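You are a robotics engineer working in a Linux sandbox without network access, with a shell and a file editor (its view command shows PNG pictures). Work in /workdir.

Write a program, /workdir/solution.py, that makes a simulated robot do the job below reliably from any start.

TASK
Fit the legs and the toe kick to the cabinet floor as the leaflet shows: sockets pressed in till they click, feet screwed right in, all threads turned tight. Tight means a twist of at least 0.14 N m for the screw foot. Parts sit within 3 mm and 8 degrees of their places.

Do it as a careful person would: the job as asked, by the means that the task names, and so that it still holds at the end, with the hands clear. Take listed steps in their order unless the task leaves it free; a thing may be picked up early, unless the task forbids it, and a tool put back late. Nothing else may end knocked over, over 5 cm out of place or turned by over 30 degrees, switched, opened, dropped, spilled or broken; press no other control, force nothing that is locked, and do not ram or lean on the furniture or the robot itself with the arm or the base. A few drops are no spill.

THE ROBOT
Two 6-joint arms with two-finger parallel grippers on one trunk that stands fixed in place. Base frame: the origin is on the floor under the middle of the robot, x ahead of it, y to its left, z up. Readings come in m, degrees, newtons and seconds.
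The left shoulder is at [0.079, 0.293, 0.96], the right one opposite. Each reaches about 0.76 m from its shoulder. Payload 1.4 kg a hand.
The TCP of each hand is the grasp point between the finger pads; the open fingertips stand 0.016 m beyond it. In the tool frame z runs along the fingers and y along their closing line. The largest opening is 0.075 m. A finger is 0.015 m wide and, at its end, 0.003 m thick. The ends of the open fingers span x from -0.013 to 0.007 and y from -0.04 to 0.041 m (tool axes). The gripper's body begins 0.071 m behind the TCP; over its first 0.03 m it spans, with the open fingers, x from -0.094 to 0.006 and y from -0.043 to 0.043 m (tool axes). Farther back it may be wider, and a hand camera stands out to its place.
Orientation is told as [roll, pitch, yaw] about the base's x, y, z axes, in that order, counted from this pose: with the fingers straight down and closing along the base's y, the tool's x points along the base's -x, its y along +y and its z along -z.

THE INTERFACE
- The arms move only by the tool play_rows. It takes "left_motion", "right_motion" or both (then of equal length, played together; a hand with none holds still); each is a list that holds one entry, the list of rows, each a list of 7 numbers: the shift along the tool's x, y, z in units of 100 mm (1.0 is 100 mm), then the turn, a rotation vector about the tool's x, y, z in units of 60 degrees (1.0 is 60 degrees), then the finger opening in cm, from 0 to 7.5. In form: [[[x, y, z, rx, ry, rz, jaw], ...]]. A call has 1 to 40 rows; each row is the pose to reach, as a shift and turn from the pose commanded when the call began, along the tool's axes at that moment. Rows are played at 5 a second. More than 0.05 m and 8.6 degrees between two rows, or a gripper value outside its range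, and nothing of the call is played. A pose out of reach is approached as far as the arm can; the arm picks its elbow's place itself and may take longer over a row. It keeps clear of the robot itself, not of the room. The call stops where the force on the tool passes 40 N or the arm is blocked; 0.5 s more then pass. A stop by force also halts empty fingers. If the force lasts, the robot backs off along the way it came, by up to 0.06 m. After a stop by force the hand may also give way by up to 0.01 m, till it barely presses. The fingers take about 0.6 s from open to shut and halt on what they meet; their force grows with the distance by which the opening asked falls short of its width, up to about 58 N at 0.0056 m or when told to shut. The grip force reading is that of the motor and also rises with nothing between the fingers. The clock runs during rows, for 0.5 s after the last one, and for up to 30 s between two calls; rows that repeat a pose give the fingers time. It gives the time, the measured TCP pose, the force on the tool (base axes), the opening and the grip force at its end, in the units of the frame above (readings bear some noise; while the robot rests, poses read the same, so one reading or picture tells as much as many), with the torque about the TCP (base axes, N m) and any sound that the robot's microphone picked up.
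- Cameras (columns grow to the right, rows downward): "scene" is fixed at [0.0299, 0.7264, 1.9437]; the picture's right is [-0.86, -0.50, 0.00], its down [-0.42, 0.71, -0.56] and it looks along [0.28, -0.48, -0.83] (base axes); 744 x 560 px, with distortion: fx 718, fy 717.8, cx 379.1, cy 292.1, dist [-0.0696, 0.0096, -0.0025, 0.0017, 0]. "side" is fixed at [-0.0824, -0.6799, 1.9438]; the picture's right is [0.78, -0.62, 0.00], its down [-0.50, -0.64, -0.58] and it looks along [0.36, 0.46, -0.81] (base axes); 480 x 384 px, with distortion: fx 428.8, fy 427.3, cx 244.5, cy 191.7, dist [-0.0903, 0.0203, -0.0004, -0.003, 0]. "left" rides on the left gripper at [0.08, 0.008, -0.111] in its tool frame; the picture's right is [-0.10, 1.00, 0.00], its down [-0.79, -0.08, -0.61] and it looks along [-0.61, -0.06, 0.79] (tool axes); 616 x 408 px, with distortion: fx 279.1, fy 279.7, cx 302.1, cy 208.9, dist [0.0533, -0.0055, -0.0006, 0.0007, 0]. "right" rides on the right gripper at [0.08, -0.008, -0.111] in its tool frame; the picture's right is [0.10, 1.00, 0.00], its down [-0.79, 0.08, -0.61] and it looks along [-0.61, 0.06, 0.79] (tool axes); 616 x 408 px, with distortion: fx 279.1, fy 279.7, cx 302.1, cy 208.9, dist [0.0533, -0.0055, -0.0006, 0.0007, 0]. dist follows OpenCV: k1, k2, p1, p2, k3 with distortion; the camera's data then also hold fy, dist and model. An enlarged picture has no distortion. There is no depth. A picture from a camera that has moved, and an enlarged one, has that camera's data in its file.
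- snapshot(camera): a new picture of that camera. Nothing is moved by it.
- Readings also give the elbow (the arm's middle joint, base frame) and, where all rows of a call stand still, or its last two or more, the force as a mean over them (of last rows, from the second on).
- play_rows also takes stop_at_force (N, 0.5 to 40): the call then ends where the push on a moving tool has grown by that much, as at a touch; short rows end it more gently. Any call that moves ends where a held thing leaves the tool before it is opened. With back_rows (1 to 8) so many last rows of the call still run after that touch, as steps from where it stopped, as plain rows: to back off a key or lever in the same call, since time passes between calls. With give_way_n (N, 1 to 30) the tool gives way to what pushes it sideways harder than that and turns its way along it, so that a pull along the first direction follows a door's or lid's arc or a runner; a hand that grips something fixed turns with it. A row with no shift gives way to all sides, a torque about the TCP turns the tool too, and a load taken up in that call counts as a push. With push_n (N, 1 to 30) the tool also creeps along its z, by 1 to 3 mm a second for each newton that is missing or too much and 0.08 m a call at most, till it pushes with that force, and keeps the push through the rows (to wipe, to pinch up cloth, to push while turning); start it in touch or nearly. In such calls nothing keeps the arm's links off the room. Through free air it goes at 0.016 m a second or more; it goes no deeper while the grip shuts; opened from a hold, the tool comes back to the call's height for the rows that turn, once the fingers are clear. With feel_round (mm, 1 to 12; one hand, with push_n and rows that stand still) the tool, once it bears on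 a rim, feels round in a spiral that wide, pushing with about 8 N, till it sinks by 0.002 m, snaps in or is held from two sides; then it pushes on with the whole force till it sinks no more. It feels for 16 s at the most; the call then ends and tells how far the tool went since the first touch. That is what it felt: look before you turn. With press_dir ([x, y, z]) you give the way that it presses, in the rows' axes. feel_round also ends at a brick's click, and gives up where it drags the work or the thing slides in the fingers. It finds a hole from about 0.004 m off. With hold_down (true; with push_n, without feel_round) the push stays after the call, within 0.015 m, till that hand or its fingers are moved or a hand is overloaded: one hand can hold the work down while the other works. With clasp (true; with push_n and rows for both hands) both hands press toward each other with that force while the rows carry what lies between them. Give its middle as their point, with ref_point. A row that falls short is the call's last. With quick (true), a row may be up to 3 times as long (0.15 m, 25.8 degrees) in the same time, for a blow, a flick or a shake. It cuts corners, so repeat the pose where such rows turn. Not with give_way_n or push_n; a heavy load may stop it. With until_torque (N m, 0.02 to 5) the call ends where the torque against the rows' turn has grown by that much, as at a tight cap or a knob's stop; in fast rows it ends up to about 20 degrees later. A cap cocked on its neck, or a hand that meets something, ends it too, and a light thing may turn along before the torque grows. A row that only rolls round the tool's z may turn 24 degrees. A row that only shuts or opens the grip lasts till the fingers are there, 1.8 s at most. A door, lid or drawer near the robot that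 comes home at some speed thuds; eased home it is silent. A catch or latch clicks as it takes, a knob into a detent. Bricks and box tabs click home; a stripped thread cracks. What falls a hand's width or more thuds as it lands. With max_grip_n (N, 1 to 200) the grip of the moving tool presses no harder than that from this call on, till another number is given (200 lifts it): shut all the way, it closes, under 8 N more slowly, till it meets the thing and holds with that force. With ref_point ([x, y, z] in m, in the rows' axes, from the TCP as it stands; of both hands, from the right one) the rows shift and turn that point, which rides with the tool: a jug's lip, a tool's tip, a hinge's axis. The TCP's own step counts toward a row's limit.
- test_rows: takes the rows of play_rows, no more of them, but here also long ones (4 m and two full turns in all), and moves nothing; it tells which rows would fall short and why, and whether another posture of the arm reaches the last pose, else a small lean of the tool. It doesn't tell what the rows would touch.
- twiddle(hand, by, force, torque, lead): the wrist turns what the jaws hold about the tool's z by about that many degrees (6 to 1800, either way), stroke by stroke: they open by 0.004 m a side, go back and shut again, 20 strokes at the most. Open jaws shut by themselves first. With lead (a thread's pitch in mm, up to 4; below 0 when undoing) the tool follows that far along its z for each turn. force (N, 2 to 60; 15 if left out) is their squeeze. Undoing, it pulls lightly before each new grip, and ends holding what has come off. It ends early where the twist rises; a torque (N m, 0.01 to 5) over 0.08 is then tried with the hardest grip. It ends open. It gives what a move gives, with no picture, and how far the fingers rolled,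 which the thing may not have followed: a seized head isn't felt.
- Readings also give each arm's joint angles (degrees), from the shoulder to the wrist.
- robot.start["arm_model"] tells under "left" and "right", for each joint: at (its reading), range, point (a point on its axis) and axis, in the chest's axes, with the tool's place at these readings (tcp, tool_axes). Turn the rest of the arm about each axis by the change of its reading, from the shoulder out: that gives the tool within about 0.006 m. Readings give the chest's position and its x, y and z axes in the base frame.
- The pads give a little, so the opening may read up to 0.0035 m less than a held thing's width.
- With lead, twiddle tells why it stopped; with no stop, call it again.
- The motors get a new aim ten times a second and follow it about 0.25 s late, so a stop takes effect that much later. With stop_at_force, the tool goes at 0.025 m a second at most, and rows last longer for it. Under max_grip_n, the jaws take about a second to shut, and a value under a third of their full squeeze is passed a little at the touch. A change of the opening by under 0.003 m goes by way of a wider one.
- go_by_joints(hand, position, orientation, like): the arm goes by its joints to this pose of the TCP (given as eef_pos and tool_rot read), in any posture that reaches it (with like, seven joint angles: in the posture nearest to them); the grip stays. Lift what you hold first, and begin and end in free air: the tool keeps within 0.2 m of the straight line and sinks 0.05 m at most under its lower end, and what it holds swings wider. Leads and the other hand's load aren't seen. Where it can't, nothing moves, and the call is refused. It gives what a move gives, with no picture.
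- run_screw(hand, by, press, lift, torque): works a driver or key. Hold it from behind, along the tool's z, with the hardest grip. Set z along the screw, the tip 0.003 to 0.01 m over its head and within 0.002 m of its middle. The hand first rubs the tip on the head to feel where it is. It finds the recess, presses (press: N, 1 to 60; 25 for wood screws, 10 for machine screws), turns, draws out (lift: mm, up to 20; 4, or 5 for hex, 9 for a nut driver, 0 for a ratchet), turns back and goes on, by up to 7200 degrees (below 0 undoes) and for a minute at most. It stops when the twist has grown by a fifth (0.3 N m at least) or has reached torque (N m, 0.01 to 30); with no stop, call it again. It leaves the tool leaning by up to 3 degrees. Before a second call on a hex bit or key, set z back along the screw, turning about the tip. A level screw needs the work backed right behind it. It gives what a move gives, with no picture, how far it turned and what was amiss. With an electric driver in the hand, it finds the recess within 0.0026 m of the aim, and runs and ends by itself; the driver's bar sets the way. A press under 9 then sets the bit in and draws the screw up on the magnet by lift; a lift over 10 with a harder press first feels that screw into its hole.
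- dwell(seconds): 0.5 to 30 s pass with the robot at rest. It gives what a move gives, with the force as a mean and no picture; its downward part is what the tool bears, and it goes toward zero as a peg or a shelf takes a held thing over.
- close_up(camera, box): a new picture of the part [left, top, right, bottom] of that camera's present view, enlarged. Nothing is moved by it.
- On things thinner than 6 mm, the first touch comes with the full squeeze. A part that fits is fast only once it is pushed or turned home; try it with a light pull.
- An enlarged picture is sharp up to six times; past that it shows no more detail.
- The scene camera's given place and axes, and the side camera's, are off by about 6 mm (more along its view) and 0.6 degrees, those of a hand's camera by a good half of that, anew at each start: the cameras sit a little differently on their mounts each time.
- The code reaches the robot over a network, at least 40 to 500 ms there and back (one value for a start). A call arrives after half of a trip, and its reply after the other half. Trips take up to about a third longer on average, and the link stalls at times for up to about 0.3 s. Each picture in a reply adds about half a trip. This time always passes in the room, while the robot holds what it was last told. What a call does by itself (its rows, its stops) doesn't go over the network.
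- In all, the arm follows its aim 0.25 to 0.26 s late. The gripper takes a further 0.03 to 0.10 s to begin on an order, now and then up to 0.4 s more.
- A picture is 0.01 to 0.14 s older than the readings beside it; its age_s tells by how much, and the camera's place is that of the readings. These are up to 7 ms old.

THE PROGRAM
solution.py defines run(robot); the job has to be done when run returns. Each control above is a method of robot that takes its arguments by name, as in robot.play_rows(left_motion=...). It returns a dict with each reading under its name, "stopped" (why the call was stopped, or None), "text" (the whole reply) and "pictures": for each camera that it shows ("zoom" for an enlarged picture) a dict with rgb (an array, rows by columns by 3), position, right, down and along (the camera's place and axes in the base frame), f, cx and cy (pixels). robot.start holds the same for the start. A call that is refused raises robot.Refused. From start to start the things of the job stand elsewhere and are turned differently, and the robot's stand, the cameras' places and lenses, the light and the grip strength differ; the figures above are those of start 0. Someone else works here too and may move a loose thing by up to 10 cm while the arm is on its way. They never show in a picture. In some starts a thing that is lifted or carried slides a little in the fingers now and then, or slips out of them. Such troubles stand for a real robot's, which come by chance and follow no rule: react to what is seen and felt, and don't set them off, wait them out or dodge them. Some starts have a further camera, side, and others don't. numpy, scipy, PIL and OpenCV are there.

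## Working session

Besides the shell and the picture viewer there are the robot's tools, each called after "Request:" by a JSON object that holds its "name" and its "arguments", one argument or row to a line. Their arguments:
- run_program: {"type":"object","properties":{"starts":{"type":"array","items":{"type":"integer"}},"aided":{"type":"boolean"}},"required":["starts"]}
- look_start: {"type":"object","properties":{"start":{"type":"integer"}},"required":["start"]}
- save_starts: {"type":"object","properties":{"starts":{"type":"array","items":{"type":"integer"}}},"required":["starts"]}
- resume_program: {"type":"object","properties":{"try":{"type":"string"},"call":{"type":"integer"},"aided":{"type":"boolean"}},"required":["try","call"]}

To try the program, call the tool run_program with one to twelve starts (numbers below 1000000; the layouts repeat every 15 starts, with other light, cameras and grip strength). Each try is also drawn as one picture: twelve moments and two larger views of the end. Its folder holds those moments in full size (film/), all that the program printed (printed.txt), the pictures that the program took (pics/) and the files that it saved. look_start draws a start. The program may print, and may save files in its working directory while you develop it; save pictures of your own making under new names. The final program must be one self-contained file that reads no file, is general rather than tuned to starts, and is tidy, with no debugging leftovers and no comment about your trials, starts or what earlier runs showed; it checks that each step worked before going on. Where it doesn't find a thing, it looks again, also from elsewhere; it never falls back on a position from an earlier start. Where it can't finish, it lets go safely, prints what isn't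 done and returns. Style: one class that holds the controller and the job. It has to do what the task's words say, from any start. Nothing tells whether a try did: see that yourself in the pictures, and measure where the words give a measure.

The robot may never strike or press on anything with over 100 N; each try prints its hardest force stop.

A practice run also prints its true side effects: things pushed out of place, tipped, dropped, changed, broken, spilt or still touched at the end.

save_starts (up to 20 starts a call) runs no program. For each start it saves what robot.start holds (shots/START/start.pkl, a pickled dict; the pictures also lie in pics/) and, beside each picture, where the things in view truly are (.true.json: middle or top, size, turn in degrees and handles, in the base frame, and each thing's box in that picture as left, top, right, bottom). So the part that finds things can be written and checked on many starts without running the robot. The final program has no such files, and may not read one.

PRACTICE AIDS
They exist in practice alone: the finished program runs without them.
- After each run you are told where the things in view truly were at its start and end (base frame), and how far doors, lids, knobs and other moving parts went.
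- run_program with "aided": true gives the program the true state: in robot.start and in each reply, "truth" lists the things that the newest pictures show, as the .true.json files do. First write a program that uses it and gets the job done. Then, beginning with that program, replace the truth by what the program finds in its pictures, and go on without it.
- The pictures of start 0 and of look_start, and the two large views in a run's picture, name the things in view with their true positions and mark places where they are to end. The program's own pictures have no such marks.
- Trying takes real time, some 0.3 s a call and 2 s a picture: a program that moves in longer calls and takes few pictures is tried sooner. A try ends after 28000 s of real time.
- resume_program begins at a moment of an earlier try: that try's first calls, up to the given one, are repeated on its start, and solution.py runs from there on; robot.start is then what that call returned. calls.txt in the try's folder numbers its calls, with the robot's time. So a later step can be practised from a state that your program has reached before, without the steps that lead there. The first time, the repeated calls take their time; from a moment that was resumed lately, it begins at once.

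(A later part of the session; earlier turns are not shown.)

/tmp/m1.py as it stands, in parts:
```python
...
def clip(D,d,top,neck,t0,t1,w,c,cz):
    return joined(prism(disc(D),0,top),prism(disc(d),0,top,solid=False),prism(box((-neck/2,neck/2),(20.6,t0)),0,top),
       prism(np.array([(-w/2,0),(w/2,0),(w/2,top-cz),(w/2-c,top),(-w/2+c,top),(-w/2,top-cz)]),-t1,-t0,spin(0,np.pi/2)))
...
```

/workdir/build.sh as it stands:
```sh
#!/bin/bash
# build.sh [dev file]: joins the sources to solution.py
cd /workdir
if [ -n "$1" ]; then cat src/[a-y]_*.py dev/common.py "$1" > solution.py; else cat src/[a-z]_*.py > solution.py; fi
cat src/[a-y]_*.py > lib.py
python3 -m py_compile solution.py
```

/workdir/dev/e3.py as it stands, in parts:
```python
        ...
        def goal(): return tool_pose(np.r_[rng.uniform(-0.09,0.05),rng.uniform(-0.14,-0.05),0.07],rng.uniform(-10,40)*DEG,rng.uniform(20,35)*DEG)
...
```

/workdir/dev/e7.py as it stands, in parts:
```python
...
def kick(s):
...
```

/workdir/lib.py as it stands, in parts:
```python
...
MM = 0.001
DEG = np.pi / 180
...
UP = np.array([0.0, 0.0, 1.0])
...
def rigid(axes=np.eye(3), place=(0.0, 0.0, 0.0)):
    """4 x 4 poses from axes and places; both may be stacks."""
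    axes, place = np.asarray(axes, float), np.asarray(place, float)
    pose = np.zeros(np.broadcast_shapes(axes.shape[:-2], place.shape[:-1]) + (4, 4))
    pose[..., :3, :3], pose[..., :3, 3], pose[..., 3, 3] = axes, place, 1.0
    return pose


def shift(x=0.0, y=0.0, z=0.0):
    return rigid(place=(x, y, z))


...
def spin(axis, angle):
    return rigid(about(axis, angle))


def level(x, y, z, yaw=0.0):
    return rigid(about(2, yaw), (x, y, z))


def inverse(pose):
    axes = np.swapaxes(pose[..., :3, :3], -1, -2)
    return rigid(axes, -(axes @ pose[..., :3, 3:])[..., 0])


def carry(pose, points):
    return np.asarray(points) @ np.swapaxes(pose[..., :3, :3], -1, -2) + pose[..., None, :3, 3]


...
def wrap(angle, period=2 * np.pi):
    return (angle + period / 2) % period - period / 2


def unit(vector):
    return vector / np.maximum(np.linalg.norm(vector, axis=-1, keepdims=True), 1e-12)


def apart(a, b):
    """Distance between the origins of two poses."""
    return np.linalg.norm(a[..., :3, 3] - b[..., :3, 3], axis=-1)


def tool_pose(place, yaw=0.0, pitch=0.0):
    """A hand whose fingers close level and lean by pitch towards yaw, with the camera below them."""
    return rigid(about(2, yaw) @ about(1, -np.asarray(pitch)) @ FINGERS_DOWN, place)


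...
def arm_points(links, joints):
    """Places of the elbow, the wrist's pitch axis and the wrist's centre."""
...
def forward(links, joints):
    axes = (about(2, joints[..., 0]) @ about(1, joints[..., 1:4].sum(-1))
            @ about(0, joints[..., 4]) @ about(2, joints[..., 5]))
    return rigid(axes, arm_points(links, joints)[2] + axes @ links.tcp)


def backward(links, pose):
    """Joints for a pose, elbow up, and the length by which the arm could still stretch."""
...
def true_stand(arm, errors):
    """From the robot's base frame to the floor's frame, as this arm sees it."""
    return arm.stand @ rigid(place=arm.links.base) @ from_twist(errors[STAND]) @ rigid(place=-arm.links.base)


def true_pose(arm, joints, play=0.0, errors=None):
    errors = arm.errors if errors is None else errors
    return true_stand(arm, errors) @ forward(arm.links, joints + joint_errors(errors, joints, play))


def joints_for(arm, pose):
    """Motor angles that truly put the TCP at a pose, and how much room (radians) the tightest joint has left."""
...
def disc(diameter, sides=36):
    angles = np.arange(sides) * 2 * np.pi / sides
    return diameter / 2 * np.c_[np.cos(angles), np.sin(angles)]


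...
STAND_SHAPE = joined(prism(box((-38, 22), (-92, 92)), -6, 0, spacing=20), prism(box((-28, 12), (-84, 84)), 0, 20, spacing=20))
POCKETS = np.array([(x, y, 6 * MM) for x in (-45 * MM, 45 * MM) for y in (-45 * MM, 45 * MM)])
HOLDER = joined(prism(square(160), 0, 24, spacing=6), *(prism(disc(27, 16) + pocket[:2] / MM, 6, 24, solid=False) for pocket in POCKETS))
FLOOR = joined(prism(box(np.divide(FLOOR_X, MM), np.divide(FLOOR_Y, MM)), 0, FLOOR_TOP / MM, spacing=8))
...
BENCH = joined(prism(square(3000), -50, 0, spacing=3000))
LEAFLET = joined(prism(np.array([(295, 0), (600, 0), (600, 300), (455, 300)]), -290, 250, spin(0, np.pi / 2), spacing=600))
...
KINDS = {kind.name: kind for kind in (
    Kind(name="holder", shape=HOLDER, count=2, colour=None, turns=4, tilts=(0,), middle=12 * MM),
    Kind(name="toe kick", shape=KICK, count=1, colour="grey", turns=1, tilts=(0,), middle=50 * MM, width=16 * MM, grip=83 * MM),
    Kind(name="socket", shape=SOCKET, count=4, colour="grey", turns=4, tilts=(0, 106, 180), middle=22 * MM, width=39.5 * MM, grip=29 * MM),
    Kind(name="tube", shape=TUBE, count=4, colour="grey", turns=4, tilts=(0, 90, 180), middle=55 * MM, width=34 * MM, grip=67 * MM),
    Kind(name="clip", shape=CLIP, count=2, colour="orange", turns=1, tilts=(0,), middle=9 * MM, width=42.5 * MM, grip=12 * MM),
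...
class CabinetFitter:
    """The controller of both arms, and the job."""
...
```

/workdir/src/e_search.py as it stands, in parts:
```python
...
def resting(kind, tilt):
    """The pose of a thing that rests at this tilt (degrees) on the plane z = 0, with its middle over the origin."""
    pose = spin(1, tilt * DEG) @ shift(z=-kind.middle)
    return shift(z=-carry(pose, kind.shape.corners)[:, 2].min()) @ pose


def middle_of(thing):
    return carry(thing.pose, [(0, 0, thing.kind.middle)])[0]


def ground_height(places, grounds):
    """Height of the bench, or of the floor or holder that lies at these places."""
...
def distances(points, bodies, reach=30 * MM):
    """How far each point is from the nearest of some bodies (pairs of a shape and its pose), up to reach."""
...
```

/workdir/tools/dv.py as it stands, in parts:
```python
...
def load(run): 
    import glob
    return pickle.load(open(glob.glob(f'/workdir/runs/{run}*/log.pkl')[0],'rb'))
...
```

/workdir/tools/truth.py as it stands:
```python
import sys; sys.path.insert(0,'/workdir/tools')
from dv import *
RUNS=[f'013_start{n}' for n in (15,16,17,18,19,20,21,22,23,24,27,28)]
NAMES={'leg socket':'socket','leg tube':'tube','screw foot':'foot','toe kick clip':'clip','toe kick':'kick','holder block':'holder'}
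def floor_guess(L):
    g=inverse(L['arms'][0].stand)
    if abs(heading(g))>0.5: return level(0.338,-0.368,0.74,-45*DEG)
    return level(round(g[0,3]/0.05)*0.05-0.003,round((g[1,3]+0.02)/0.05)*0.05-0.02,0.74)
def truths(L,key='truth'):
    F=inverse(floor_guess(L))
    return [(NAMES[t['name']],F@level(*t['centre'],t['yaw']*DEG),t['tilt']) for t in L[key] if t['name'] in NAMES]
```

```bash
cd /workdir
cat > src/f_plan.py <<'E'


# -------------------------------------------------------------------------------------------------- planning
# The hand and the arm are balls (x, y, z, radius) that must keep clear of the things and of the robot itself.

def lattice(x, y, z, step):
    sides = (np.linspace(low, high, 1 + int(np.ceil((high - low) / step))) for low, high in (x, y, z))
    return np.array([(*point, 0.0) for point in itertools.product(*sides)]) * MM


FINGER_BALLS = np.vstack([lattice((near, far), (0, thick), (z, z), 30) for z, near, far, thick in (
    (16, -10, 4, 3), (5, -13, 5, 5.5), (-5, -16, 6, 8), (-20, -25, 7, 14), (-35, -35, 7, 20), (-56, -100, 8, 29))])
BODY_BALLS = np.vstack([lattice((-94, 6), (-43, 43), (-101, -62), 40), lattice((-30, 6), (-12, 12), (-62, -62), 18),
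                        np.array([(-44, 0, -125, 30), (-44, 0, -166, 40), *((x, 0, -124, 8) for x in (20, 45, 70))]) * MM])
CAMERA_BALLS = lattice((-13, 13), (-13, 13), (-26, 0), 26)
SLAB = np.array([(-0.16, -0.435, 0.79), (0.16, 0.435, 0.86)])

# A grasp is a yaw and a pitch in the thing's own axes, with the TCP a short or a longer way back from the thing's axis.
YAWS = np.arange(24) * 15 * DEG
PITCHES = np.r_[-180:-30:10, -30:80:5, 80:180:10] * DEG
BACKS = np.array([5 * MM, 11.5 * MM])
SPARE = 18 * MM  # how much wider than a thing the fingers open
RISE = 45 * MM  # how far over a place the hand arrives and leaves
STAGING = 14.0  # the cost of setting a thing down and taking it anew


def hand_balls(arm, gap):
    finger = FINGER_BALLS + (0, gap / 2, 0, 0)
    return np.vstack([finger, finger * (1, -1, 1, 1), BODY_BALLS, np.c_[carry(arm.mount, CAMERA_BALLS[:, :3]), np.zeros(8)]])


def load_balls(load):
    points = load.kind.shape.edges[:, :3]
    points = carry(load.grip, points[np.linspace(0, len(points) - 1, 150).astype(int)])
    return np.c_[points, np.zeros(len(points))]


def from_rod(points, start, end):
    start, way = start[..., None, :], (end - start)[..., None, :]
    share = np.clip(((points - start) * way).sum(-1) / (way * way).sum(-1), 0, 1)
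    return np.linalg.norm(points - start - share[..., None] * way, axis=-1)


def own_clearance(arm, joints, balls):
    """How near the balls come to the robot's slab, and to the arm's own foot and upper part."""
    links, poses = arm.links, forward(arm.links, joints)
    clear = np.full(len(joints), 30 * MM)
    near = poses[:, 0, 3] < SLAB[1, 0] + np.abs(balls[:, :3]).max() + 30 * MM
    points, elbow = carry(poses[near], balls[:, :3]), arm_points(links, joints[near])[0]
    slab = np.linalg.norm(np.maximum(np.maximum(SLAB[0] - points, points - SLAB[1]), 0), axis=-1)
    foot = from_rod(points, links.base - 0.1 * UP, links.base) - 46 * MM
    upper = from_rod(points, links.base + links.shoulder * unit((elbow - links.base) * (1, 1, 0)), elbow) - 43 * MM
    clear[near] = (np.min([slab, foot, upper], 0) - balls[:, 3]).min(1, initial=30 * MM)
    return clear


def clearance(arm, joints, balls, bodies):
    """How near the balls, the wrist and the forearm come to some bodies."""
    elbow, pitch, wrist = (carry(true_stand(arm, arm.errors), point) for point in arm_points(arm.links, joints))
    motor = wrist + 70 * MM * unit(np.cross(wrist - pitch, np.cross(UP, pitch - elbow)))
    links = np.stack([motor, *(pitch + (elbow - pitch) * share for share in (0, 0.2, 0.4, 0.6))], 1)
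    points = np.concatenate([carry(true_pose(arm, joints), balls[:, :3]), links], 1)
    radii = np.r_[balls[:, 3], [40 * MM] * 5]
    thin = radii < 10 * MM
    return np.minimum((distances(points[:, thin], bodies, 38 * MM) - radii[thin]).min(1),
                      (distances(points[:, ~thin], bodies, 70 * MM) - radii[~thin]).min(1))


def pose_costs(arm, poses, gap, bodies, rise=RISE):
    """How awkward it is for a hand to come down onto each pose; infinite where it can't."""
    costs = np.full(len(poses), np.inf)
    fits = np.nonzero((poses[:, 2, 2] < -0.2) & (np.abs(poses[:, 2, 1]) < 0.14))[0]
    (joints, room), (raised, more_room) = (joints_for(arm, shift(z=z) @ poses[fits]) for z in (0, rise))
    room = np.minimum(room, more_room)
    fits, joints, raised, room = (column[room > 0] for column in (fits, joints, raised, room))
    if len(fits):
        balls = hand_balls(arm, gap)
        own = np.minimum(own_clearance(arm, joints, balls), own_clearance(arm, raised, balls))
        clear = np.minimum(clearance(arm, joints, balls, bodies), own - 4 * MM)
        cost = (np.maximum(10 * MM - clear, 0) / (2.5 * MM)) ** 2 + (np.maximum(8 * DEG - room, 0) / (4 * DEG)) ** 2
        cost += 0.5 * joints[:, 5] ** 2 + 2 * joints[:, 4] ** 2 + 2 * np.arccos(-poses[fits, 2, 2]) ** 2
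        costs[fits] = np.where(clear > 1 * MM, cost + 10 * (len(arm.sightings) < 5), np.inf)
    return costs


@lru_cache(None)
def grasps(kind):
    """The grasps of a kind of thing by yaw, pitch and depth, and what speaks against each."""
    yaw, pitch, back = np.meshgrid(YAWS, PITCHES, BACKS, indexing="ij")
    poses = shift(-8 * MM * (kind.name == "toe kick"), 0, kind.grip) @ tool_pose(np.zeros(3), yaw, pitch) @ rigid(place=-back[..., None] * UP)
    balls = np.vstack([(FINGER_BALLS + (0, (kind.width + spare) / 2, 0, 0)) * (1, side, 1, 1)
                       for spare in (9 * MM, SPARE) for side in (1, -1)] + [BODY_BALLS])
    clear = (distances(carry(poses, balls[:, :3]), [(kind.shape, np.eye(4))]) - balls[:, 3] * (balls[:, 3] < 10 * MM)).min(-1)
    square_on = np.abs(wrap(yaw, np.pi / 2)) < DEG if kind.name in ("socket", "toe kick") else True
    liking = {"tube": 28 * DEG, "clip": 10 * DEG}.get(kind.name, 0.0)
    costs = 4 * (back > BACKS[0]) + 1.5 * (pitch - liking) ** 2 + 6 * (kind.name == "tube") * (np.abs(pitch) < 17 * DEG)
    return poses, np.where((clear > 3 * MM) & square_on, costs, np.inf).astype(np.float32)


def grasp_table(arms, kind, pose, bodies, rise=RISE):
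    """The costs of all grasps of a thing at a pose, by arm, yaw, pitch and depth."""
    poses, costs = grasps(kind)
    usable = np.broadcast_to(np.isfinite(costs).any(0), costs.shape)
    table = np.full((len(arms), *costs.shape), np.inf, np.float32)
    for number, arm in enumerate(arms):
        table[number][usable] = pose_costs(arm, pose @ poses[usable], kind.width + SPARE, bodies, rise)
    return table


def turned_tables(table, step=1):
    """The tables for the same place with the thing turned about its own axis by each step-th of the yaws."""
    return np.stack([np.roll(table, -turn, 1) for turn in range(0, len(YAWS), step)])


def staging_values(kind, direct, tables):
    """The cost from each grasp onward, and from each staging pose onward, given that of going straight to a goal."""
    own = grasps(kind)[1]
    held, resting_costs = direct + own, np.zeros(tables.shape[:2])
    for _ in range(3):
        resting_costs = (tables + held).min((2, 3, 4, 5)) + STAGING
        held = np.minimum(direct, (tables + resting_costs[..., None, None, None, None]).min((0, 1))) + own
    return held, resting_costs


def lifted(links, joints, height):
    """Joint angles with the hand higher and at an easy reach."""
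    pose, offset = forward(links, joints), arm_points(links, joints)[1] - links.base
    out, up = np.hypot(*offset[:2]), offset[2] + height
    wanted = np.clip(out, min(out + height, 0.28), np.sqrt(max((links.upper + links.fore - 15 * MM) ** 2 - up ** 2, 0.08)) + links.shoulder)
    raised = backward(links, rigid(place=(wanted / out - 1) * offset * (1, 1, 0) + height * UP) @ pose)[0]
    return np.clip(raised, links.limits[:, 0] + DEG, links.limits[:, 1] - DEG) if height else joints


def through(corners, step=2 * DEG):
    """Joint angles along straight lines through the corners."""
    return np.vstack([corners[0], *(np.linspace(a, b, 2 + int(np.abs(b - a).max() / step))[1:] for a, b in zip(corners, corners[1:]))])


def find_route(arm, start, end, balls, bodies):
    """Corners of a way in joint space that keeps well clear of everything, or as clear as may be; else None."""
    heights = (0, 0.03, 0.06, 0.1, 0.15, 0.2)
    routes = [(a + b + 0.3 * abs(a - b), [start, lifted(arm.links, start, a), lifted(arm.links, end, b), end])
              for a in heights for b in heights]
    for share in (0.5, 0.0, 1.0):
        hub = np.r_[start[0] + (end[0] - start[0]) * share, np.array([5, 90, 70]) * DEG, 0, start[5] + (end[5] - start[5]) * share]
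        routes.append((1.0, [start, lifted(arm.links, start, 0.1), hub, lifted(arm.links, end, 0.1), end]))
    best, least = None, 14 * MM
    for _, corners in sorted(routes, key=lambda route: route[0]):
        path = through(corners)
        clear = np.minimum(clearance(arm, path, balls, bodies), own_clearance(arm, path, balls) + 12 * MM)
        poses = forward(arm.links, path)
        wanted = np.minimum(np.minimum(*(clear[n] - 2 * MM + 0.25 * apart(poses, poses[n]) for n in (0, -1))), 26 * MM)
        lack = (wanted - clear).max()
        if lack < least and clear.min() > min(clear[0], clear[-1], 12 * MM) - 2 * MM:
            best, least = corners[1:], lack - 1 * MM
            if lack <= 0:
                break
    return best


def staging_spots(bodies, grounds, reserved, count=16):
    """Free, even places on the bench, the holders and the floor, well apart, none near the reserved ones."""
    places = np.mgrid[-0.15:0.26:0.015, -0.465:0.47:0.015, 0:1].reshape(3, -1).T
    places[:, 2] = ground_height(places, grounds)
    ring = np.c_[disc(72, 12) * MM, np.zeros(12)]
    even = (ground_height((places[:, None] + ring).reshape(-1, 3), grounds).reshape(-1, 12) == places[:, 2:]).all(1)
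    free = np.where(even, distances(places + 12 * MM * UP, bodies, 0.09), 0)
    pockets = [(pocket, 45 * MM) for shape, pose in grounds if shape is HOLDER for pocket in carry(pose, POCKETS)]
    for place, reach in (*reserved, *pockets):
        free[np.linalg.norm(places[:, :2] - place[:2], axis=1) < reach] = 0
    spots = []
    while len(spots) < count and free.max() > 42 * MM:
        spots.append(places[(free - 0.02 * np.linalg.norm(places, axis=1) * (free > 0)).argmax()])
        free[np.linalg.norm(places - spots[-1], axis=1) < 75 * MM] = 0
    return spots
E
./build.sh dev/e8.py
cat > tools/world.py <<'E'
import sys,json,glob; sys.path.insert(0,'/workdir/tools')
from truth import *
CENTRES={0:(.45,-.02),1:(.40,-.07),2:(.40,-.12),3:(.40,-.02),4:(.50,-.07),5:(.40,-.07),6:(.40,.03),7:(.339,-.369),8:(.45,.08),9:(.45,-.07),10:(.35,-.02),11:(.40,-.02),12:(.50,-.12),13:(.40,-.02),14:(.45,-.02)}
def world(n):
    s=pickle.load(open(f'/workdir/shots/{n}/start.pkl','rb')); F=level(CENTRES[n][0]-0.003,CENTRES[n][1],0.74,-45*DEG*(n==7))
    f=CabinetFitter(SimpleNamespace(start=s))
    for a in f.arms: a.stand=inverse(F); a.sightings=[0]*9
    T={}
    for fn in glob.glob(f'/workdir/shots/{n}/pics/*.true.json'):
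        j=json.load(open(fn)); j=j if isinstance(j,list) else [v for v in j.values() if isinstance(v,list)][0]
        for t in j:
            if t['name'] in NAMES: T[t['name'],tuple(t['centre'])]=t
    things=[]
    for t in T.values():
        k=NAMES[t['name']]; kind=KINDS['toe kick' if k=='kick' else k]; P=inverse(F)@level(*t['centre'],t['yaw']*DEG); tilt=0
        if k=='holder': continue
        if k=='clip': P=P@spin(2,np.pi/2)@shift(x=8*MM)
        if k=='kick': P=P@spin(2,np.pi/2)@shift(x=4*MM)
        if t['tilt']>5: tilt=90 if k=='tube' else 60; P=P@spin(2,TURN)
        P[2,3]=round(t['foot_top_z'][0]-0.74,3) if not tilt else 0.018*(abs(P[1,3])<0.18 and P[0,3]<0.12)
        things.append(SimpleNamespace(kind=kind,pose=P@resting(kind,tilt),fitted=False,tilt=tilt))
    things+=[SimpleNamespace(kind=KINDS['holder'],pose=shift(0.025,y),fitted=False,tilt=0) for y in(-0.31,0.31)]
    return f,things
TURN=np.pi/2
E
cat > /tmp/t.py <<'E'
import sys,time; sys.path.insert(0,'tools')
from world import *
for k in list(KINDS.values())[1:]: c=grasps(k)[1]; print(k.name,np.isfinite(c).sum(),np.isfinite(c[:,21,0]).astype(int),(PITCHES[np.isfinite(c).any((0,2))]/DEG).round()[[0,-1]])
for n in range(15):
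    f,things=world(n); t0=time.time(); out=[]; kick=[t for t in things if t.kind.name=='toe kick'][0]
    for t in things:
        if t.kind.name in('holder','toe kick'): continue
        B=lambda *ex:[(BENCH,np.eye(4)),(FLOOR,np.eye(4)),(LEAFLET,np.eye(4)),(STAND_SHAPE,kick.pose)]+[(o.kind.shape,o.pose) for o in things if o is not t and all(o is not e for e in ex)]
        def best(b):
            c=grasp_table(f.arms,t.kind,t.pose,b)+grasps(t.kind)[1]; i=np.unravel_index(c.argmin(),c.shape); return c.min(),'%s %.0f p%.0f b%d'%('LR'[i[0]],c.min(),PITCHES[i[2]]/DEG,i[3])
        c,s=best(B())
        if c>12: out.append(f'{t.kind.name}{t.tilt or ""}{(middle_of(t)[:2]*1000).round().astype(int).tolist()} {s if c<1e9 else "NONE"} /nokick {best(B(kick))[1]} /alone {best(B(*things))[1]}')
    print(n,len(things),'%.1fs'%(time.time()-t0),'\n     '.join(out))
E
python3 /tmp/t.py
```

```text
toe kick 72 [0 0 0 0 0 0 1 0 0 0 0 0 0 0 0 0 0 0 1 0 0 0 0 0] [-40.  50.]
socket 200 [1 0 0 0 0 0 1 0 0 0 0 0 1 0 0 0 0 0 1 0 0 0 0 0] [-180.  100.]
tube 2160 [1 1 1 1 1 1 1 1 1 1 1 1 1 1 1 1 1 1 1 1 1 1 1 1] [-180.  170.]
clip 1130 [1 1 1 1 0 0 0 0 0 1 1 1 1 1 1 1 0 0 0 0 0 1 1 1] [-180.  170.]
foot 2256 [1 1 1 1 1 1 1 1 1 1 1 1 1 1 1 1 1 1 1 1 1 1 1 1] [-180.  170.]
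0 17 0.5s clip[326, -349] NONE /nokick L inf p-180 b0 /alone L inf p-180 b0
1 17 0.6s clip[303, -435] NONE /nokick L inf p-180 b0 /alone L inf p-180 b0
2 17 0.6s 
3 17 0.5s tube90[291, 212] NONE /nokick L inf p-180 b0 /alone L inf p-180 b0
4 17 0.4s clip[258, -222] NONE /nokick L inf p-180 b0 /alone R 10 p50 b1
5 17 0.6s 
6 17 0.5s foot[260, -23] L 13 p45 b1 /nokick L 2 p45 b0 /alone L 2 p45 b0
7 17 0.5s tube[217, 435] R 19 p65 b1 /nokick R 19 p65 b1 /alone R 4 p70 b0
     clip[352, -272] NONE /nokick L inf p-180 b0 /alone L inf p-180 b0
8 17 0.5s clip[262, -103] NONE /nokick L inf p-180 b0 /alone L inf p-180 b0
     clip[255, -287] NONE /nokick L inf p-180 b0 /alone R 10 p50 b1
9 17 0.5s clip[276, -173] NONE /nokick L inf p-180 b0 /alone L inf p-180 b0
10 17 0.6s 
11 17 0.5s clip[271, -85] NONE /nokick R 8 p40 b1 /alone R 8 p40 b1
12 17 0.3s clip[157, -323] R 14 p50 b0 /nokick R 10 p35 b1 /alone R 9 p40 b1
     foot[244, -394] NONE /nokick L inf p-180 b0 /alone R 7 p60 b0
13 17 0.5s clip[248, -52] NONE /nokick R 8 p35 b1 /alone R 8 p35 b1
14 17 0.4s 
```

```bash
cd /workdir; ls; cat build.sh; wc -l src/*.py dev/*.py tools/*.py
```

```text
__pycache__
build.sh
dev
lib.py
pics
runs
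shots
solution.py
src
start0
tools
#!/bin/bash
# build.sh [dev file]: joins the sources to solution.py
cd /workdir
if [ -n "$1" ]; then cat src/[a-y]_*.py dev/common.py "$1" > solution.py; else cat src/[a-z]_*.py > solution.py; fi
cat src/[a-y]_*.py > lib.py
python3 -m py_compile solution.py
   209 src/a_geometry.py
   128 src/b_camera.py
   194 src/c_shapes.py
    51 src/d_parts.py
   149 src/e_search.py
   175 src/f_plan.py
   222 src/j_control.py
    39 dev/base0.py
   112 dev/common.py
    27 dev/e1.py
    31 dev/e2.py
    38 dev/e3.py
    18 dev/e4.py
    60 dev/e5.py
    27 dev/e6.py
    67 dev/e7.py
    23 dev/e8.py
    28 tools/cam.py
    23 tools/conv.py
    47 tools/dv.py
    46 tools/fitkin.py
    25 tools/fitkin2.py
    12 tools/layouts.py
     8 tools/mont.py
    11 tools/ortho.py
    45 tools/pnp.py
    41 tools/pnp2.py
    11 tools/truth.py
    24 tools/world.py
  1891 total
```

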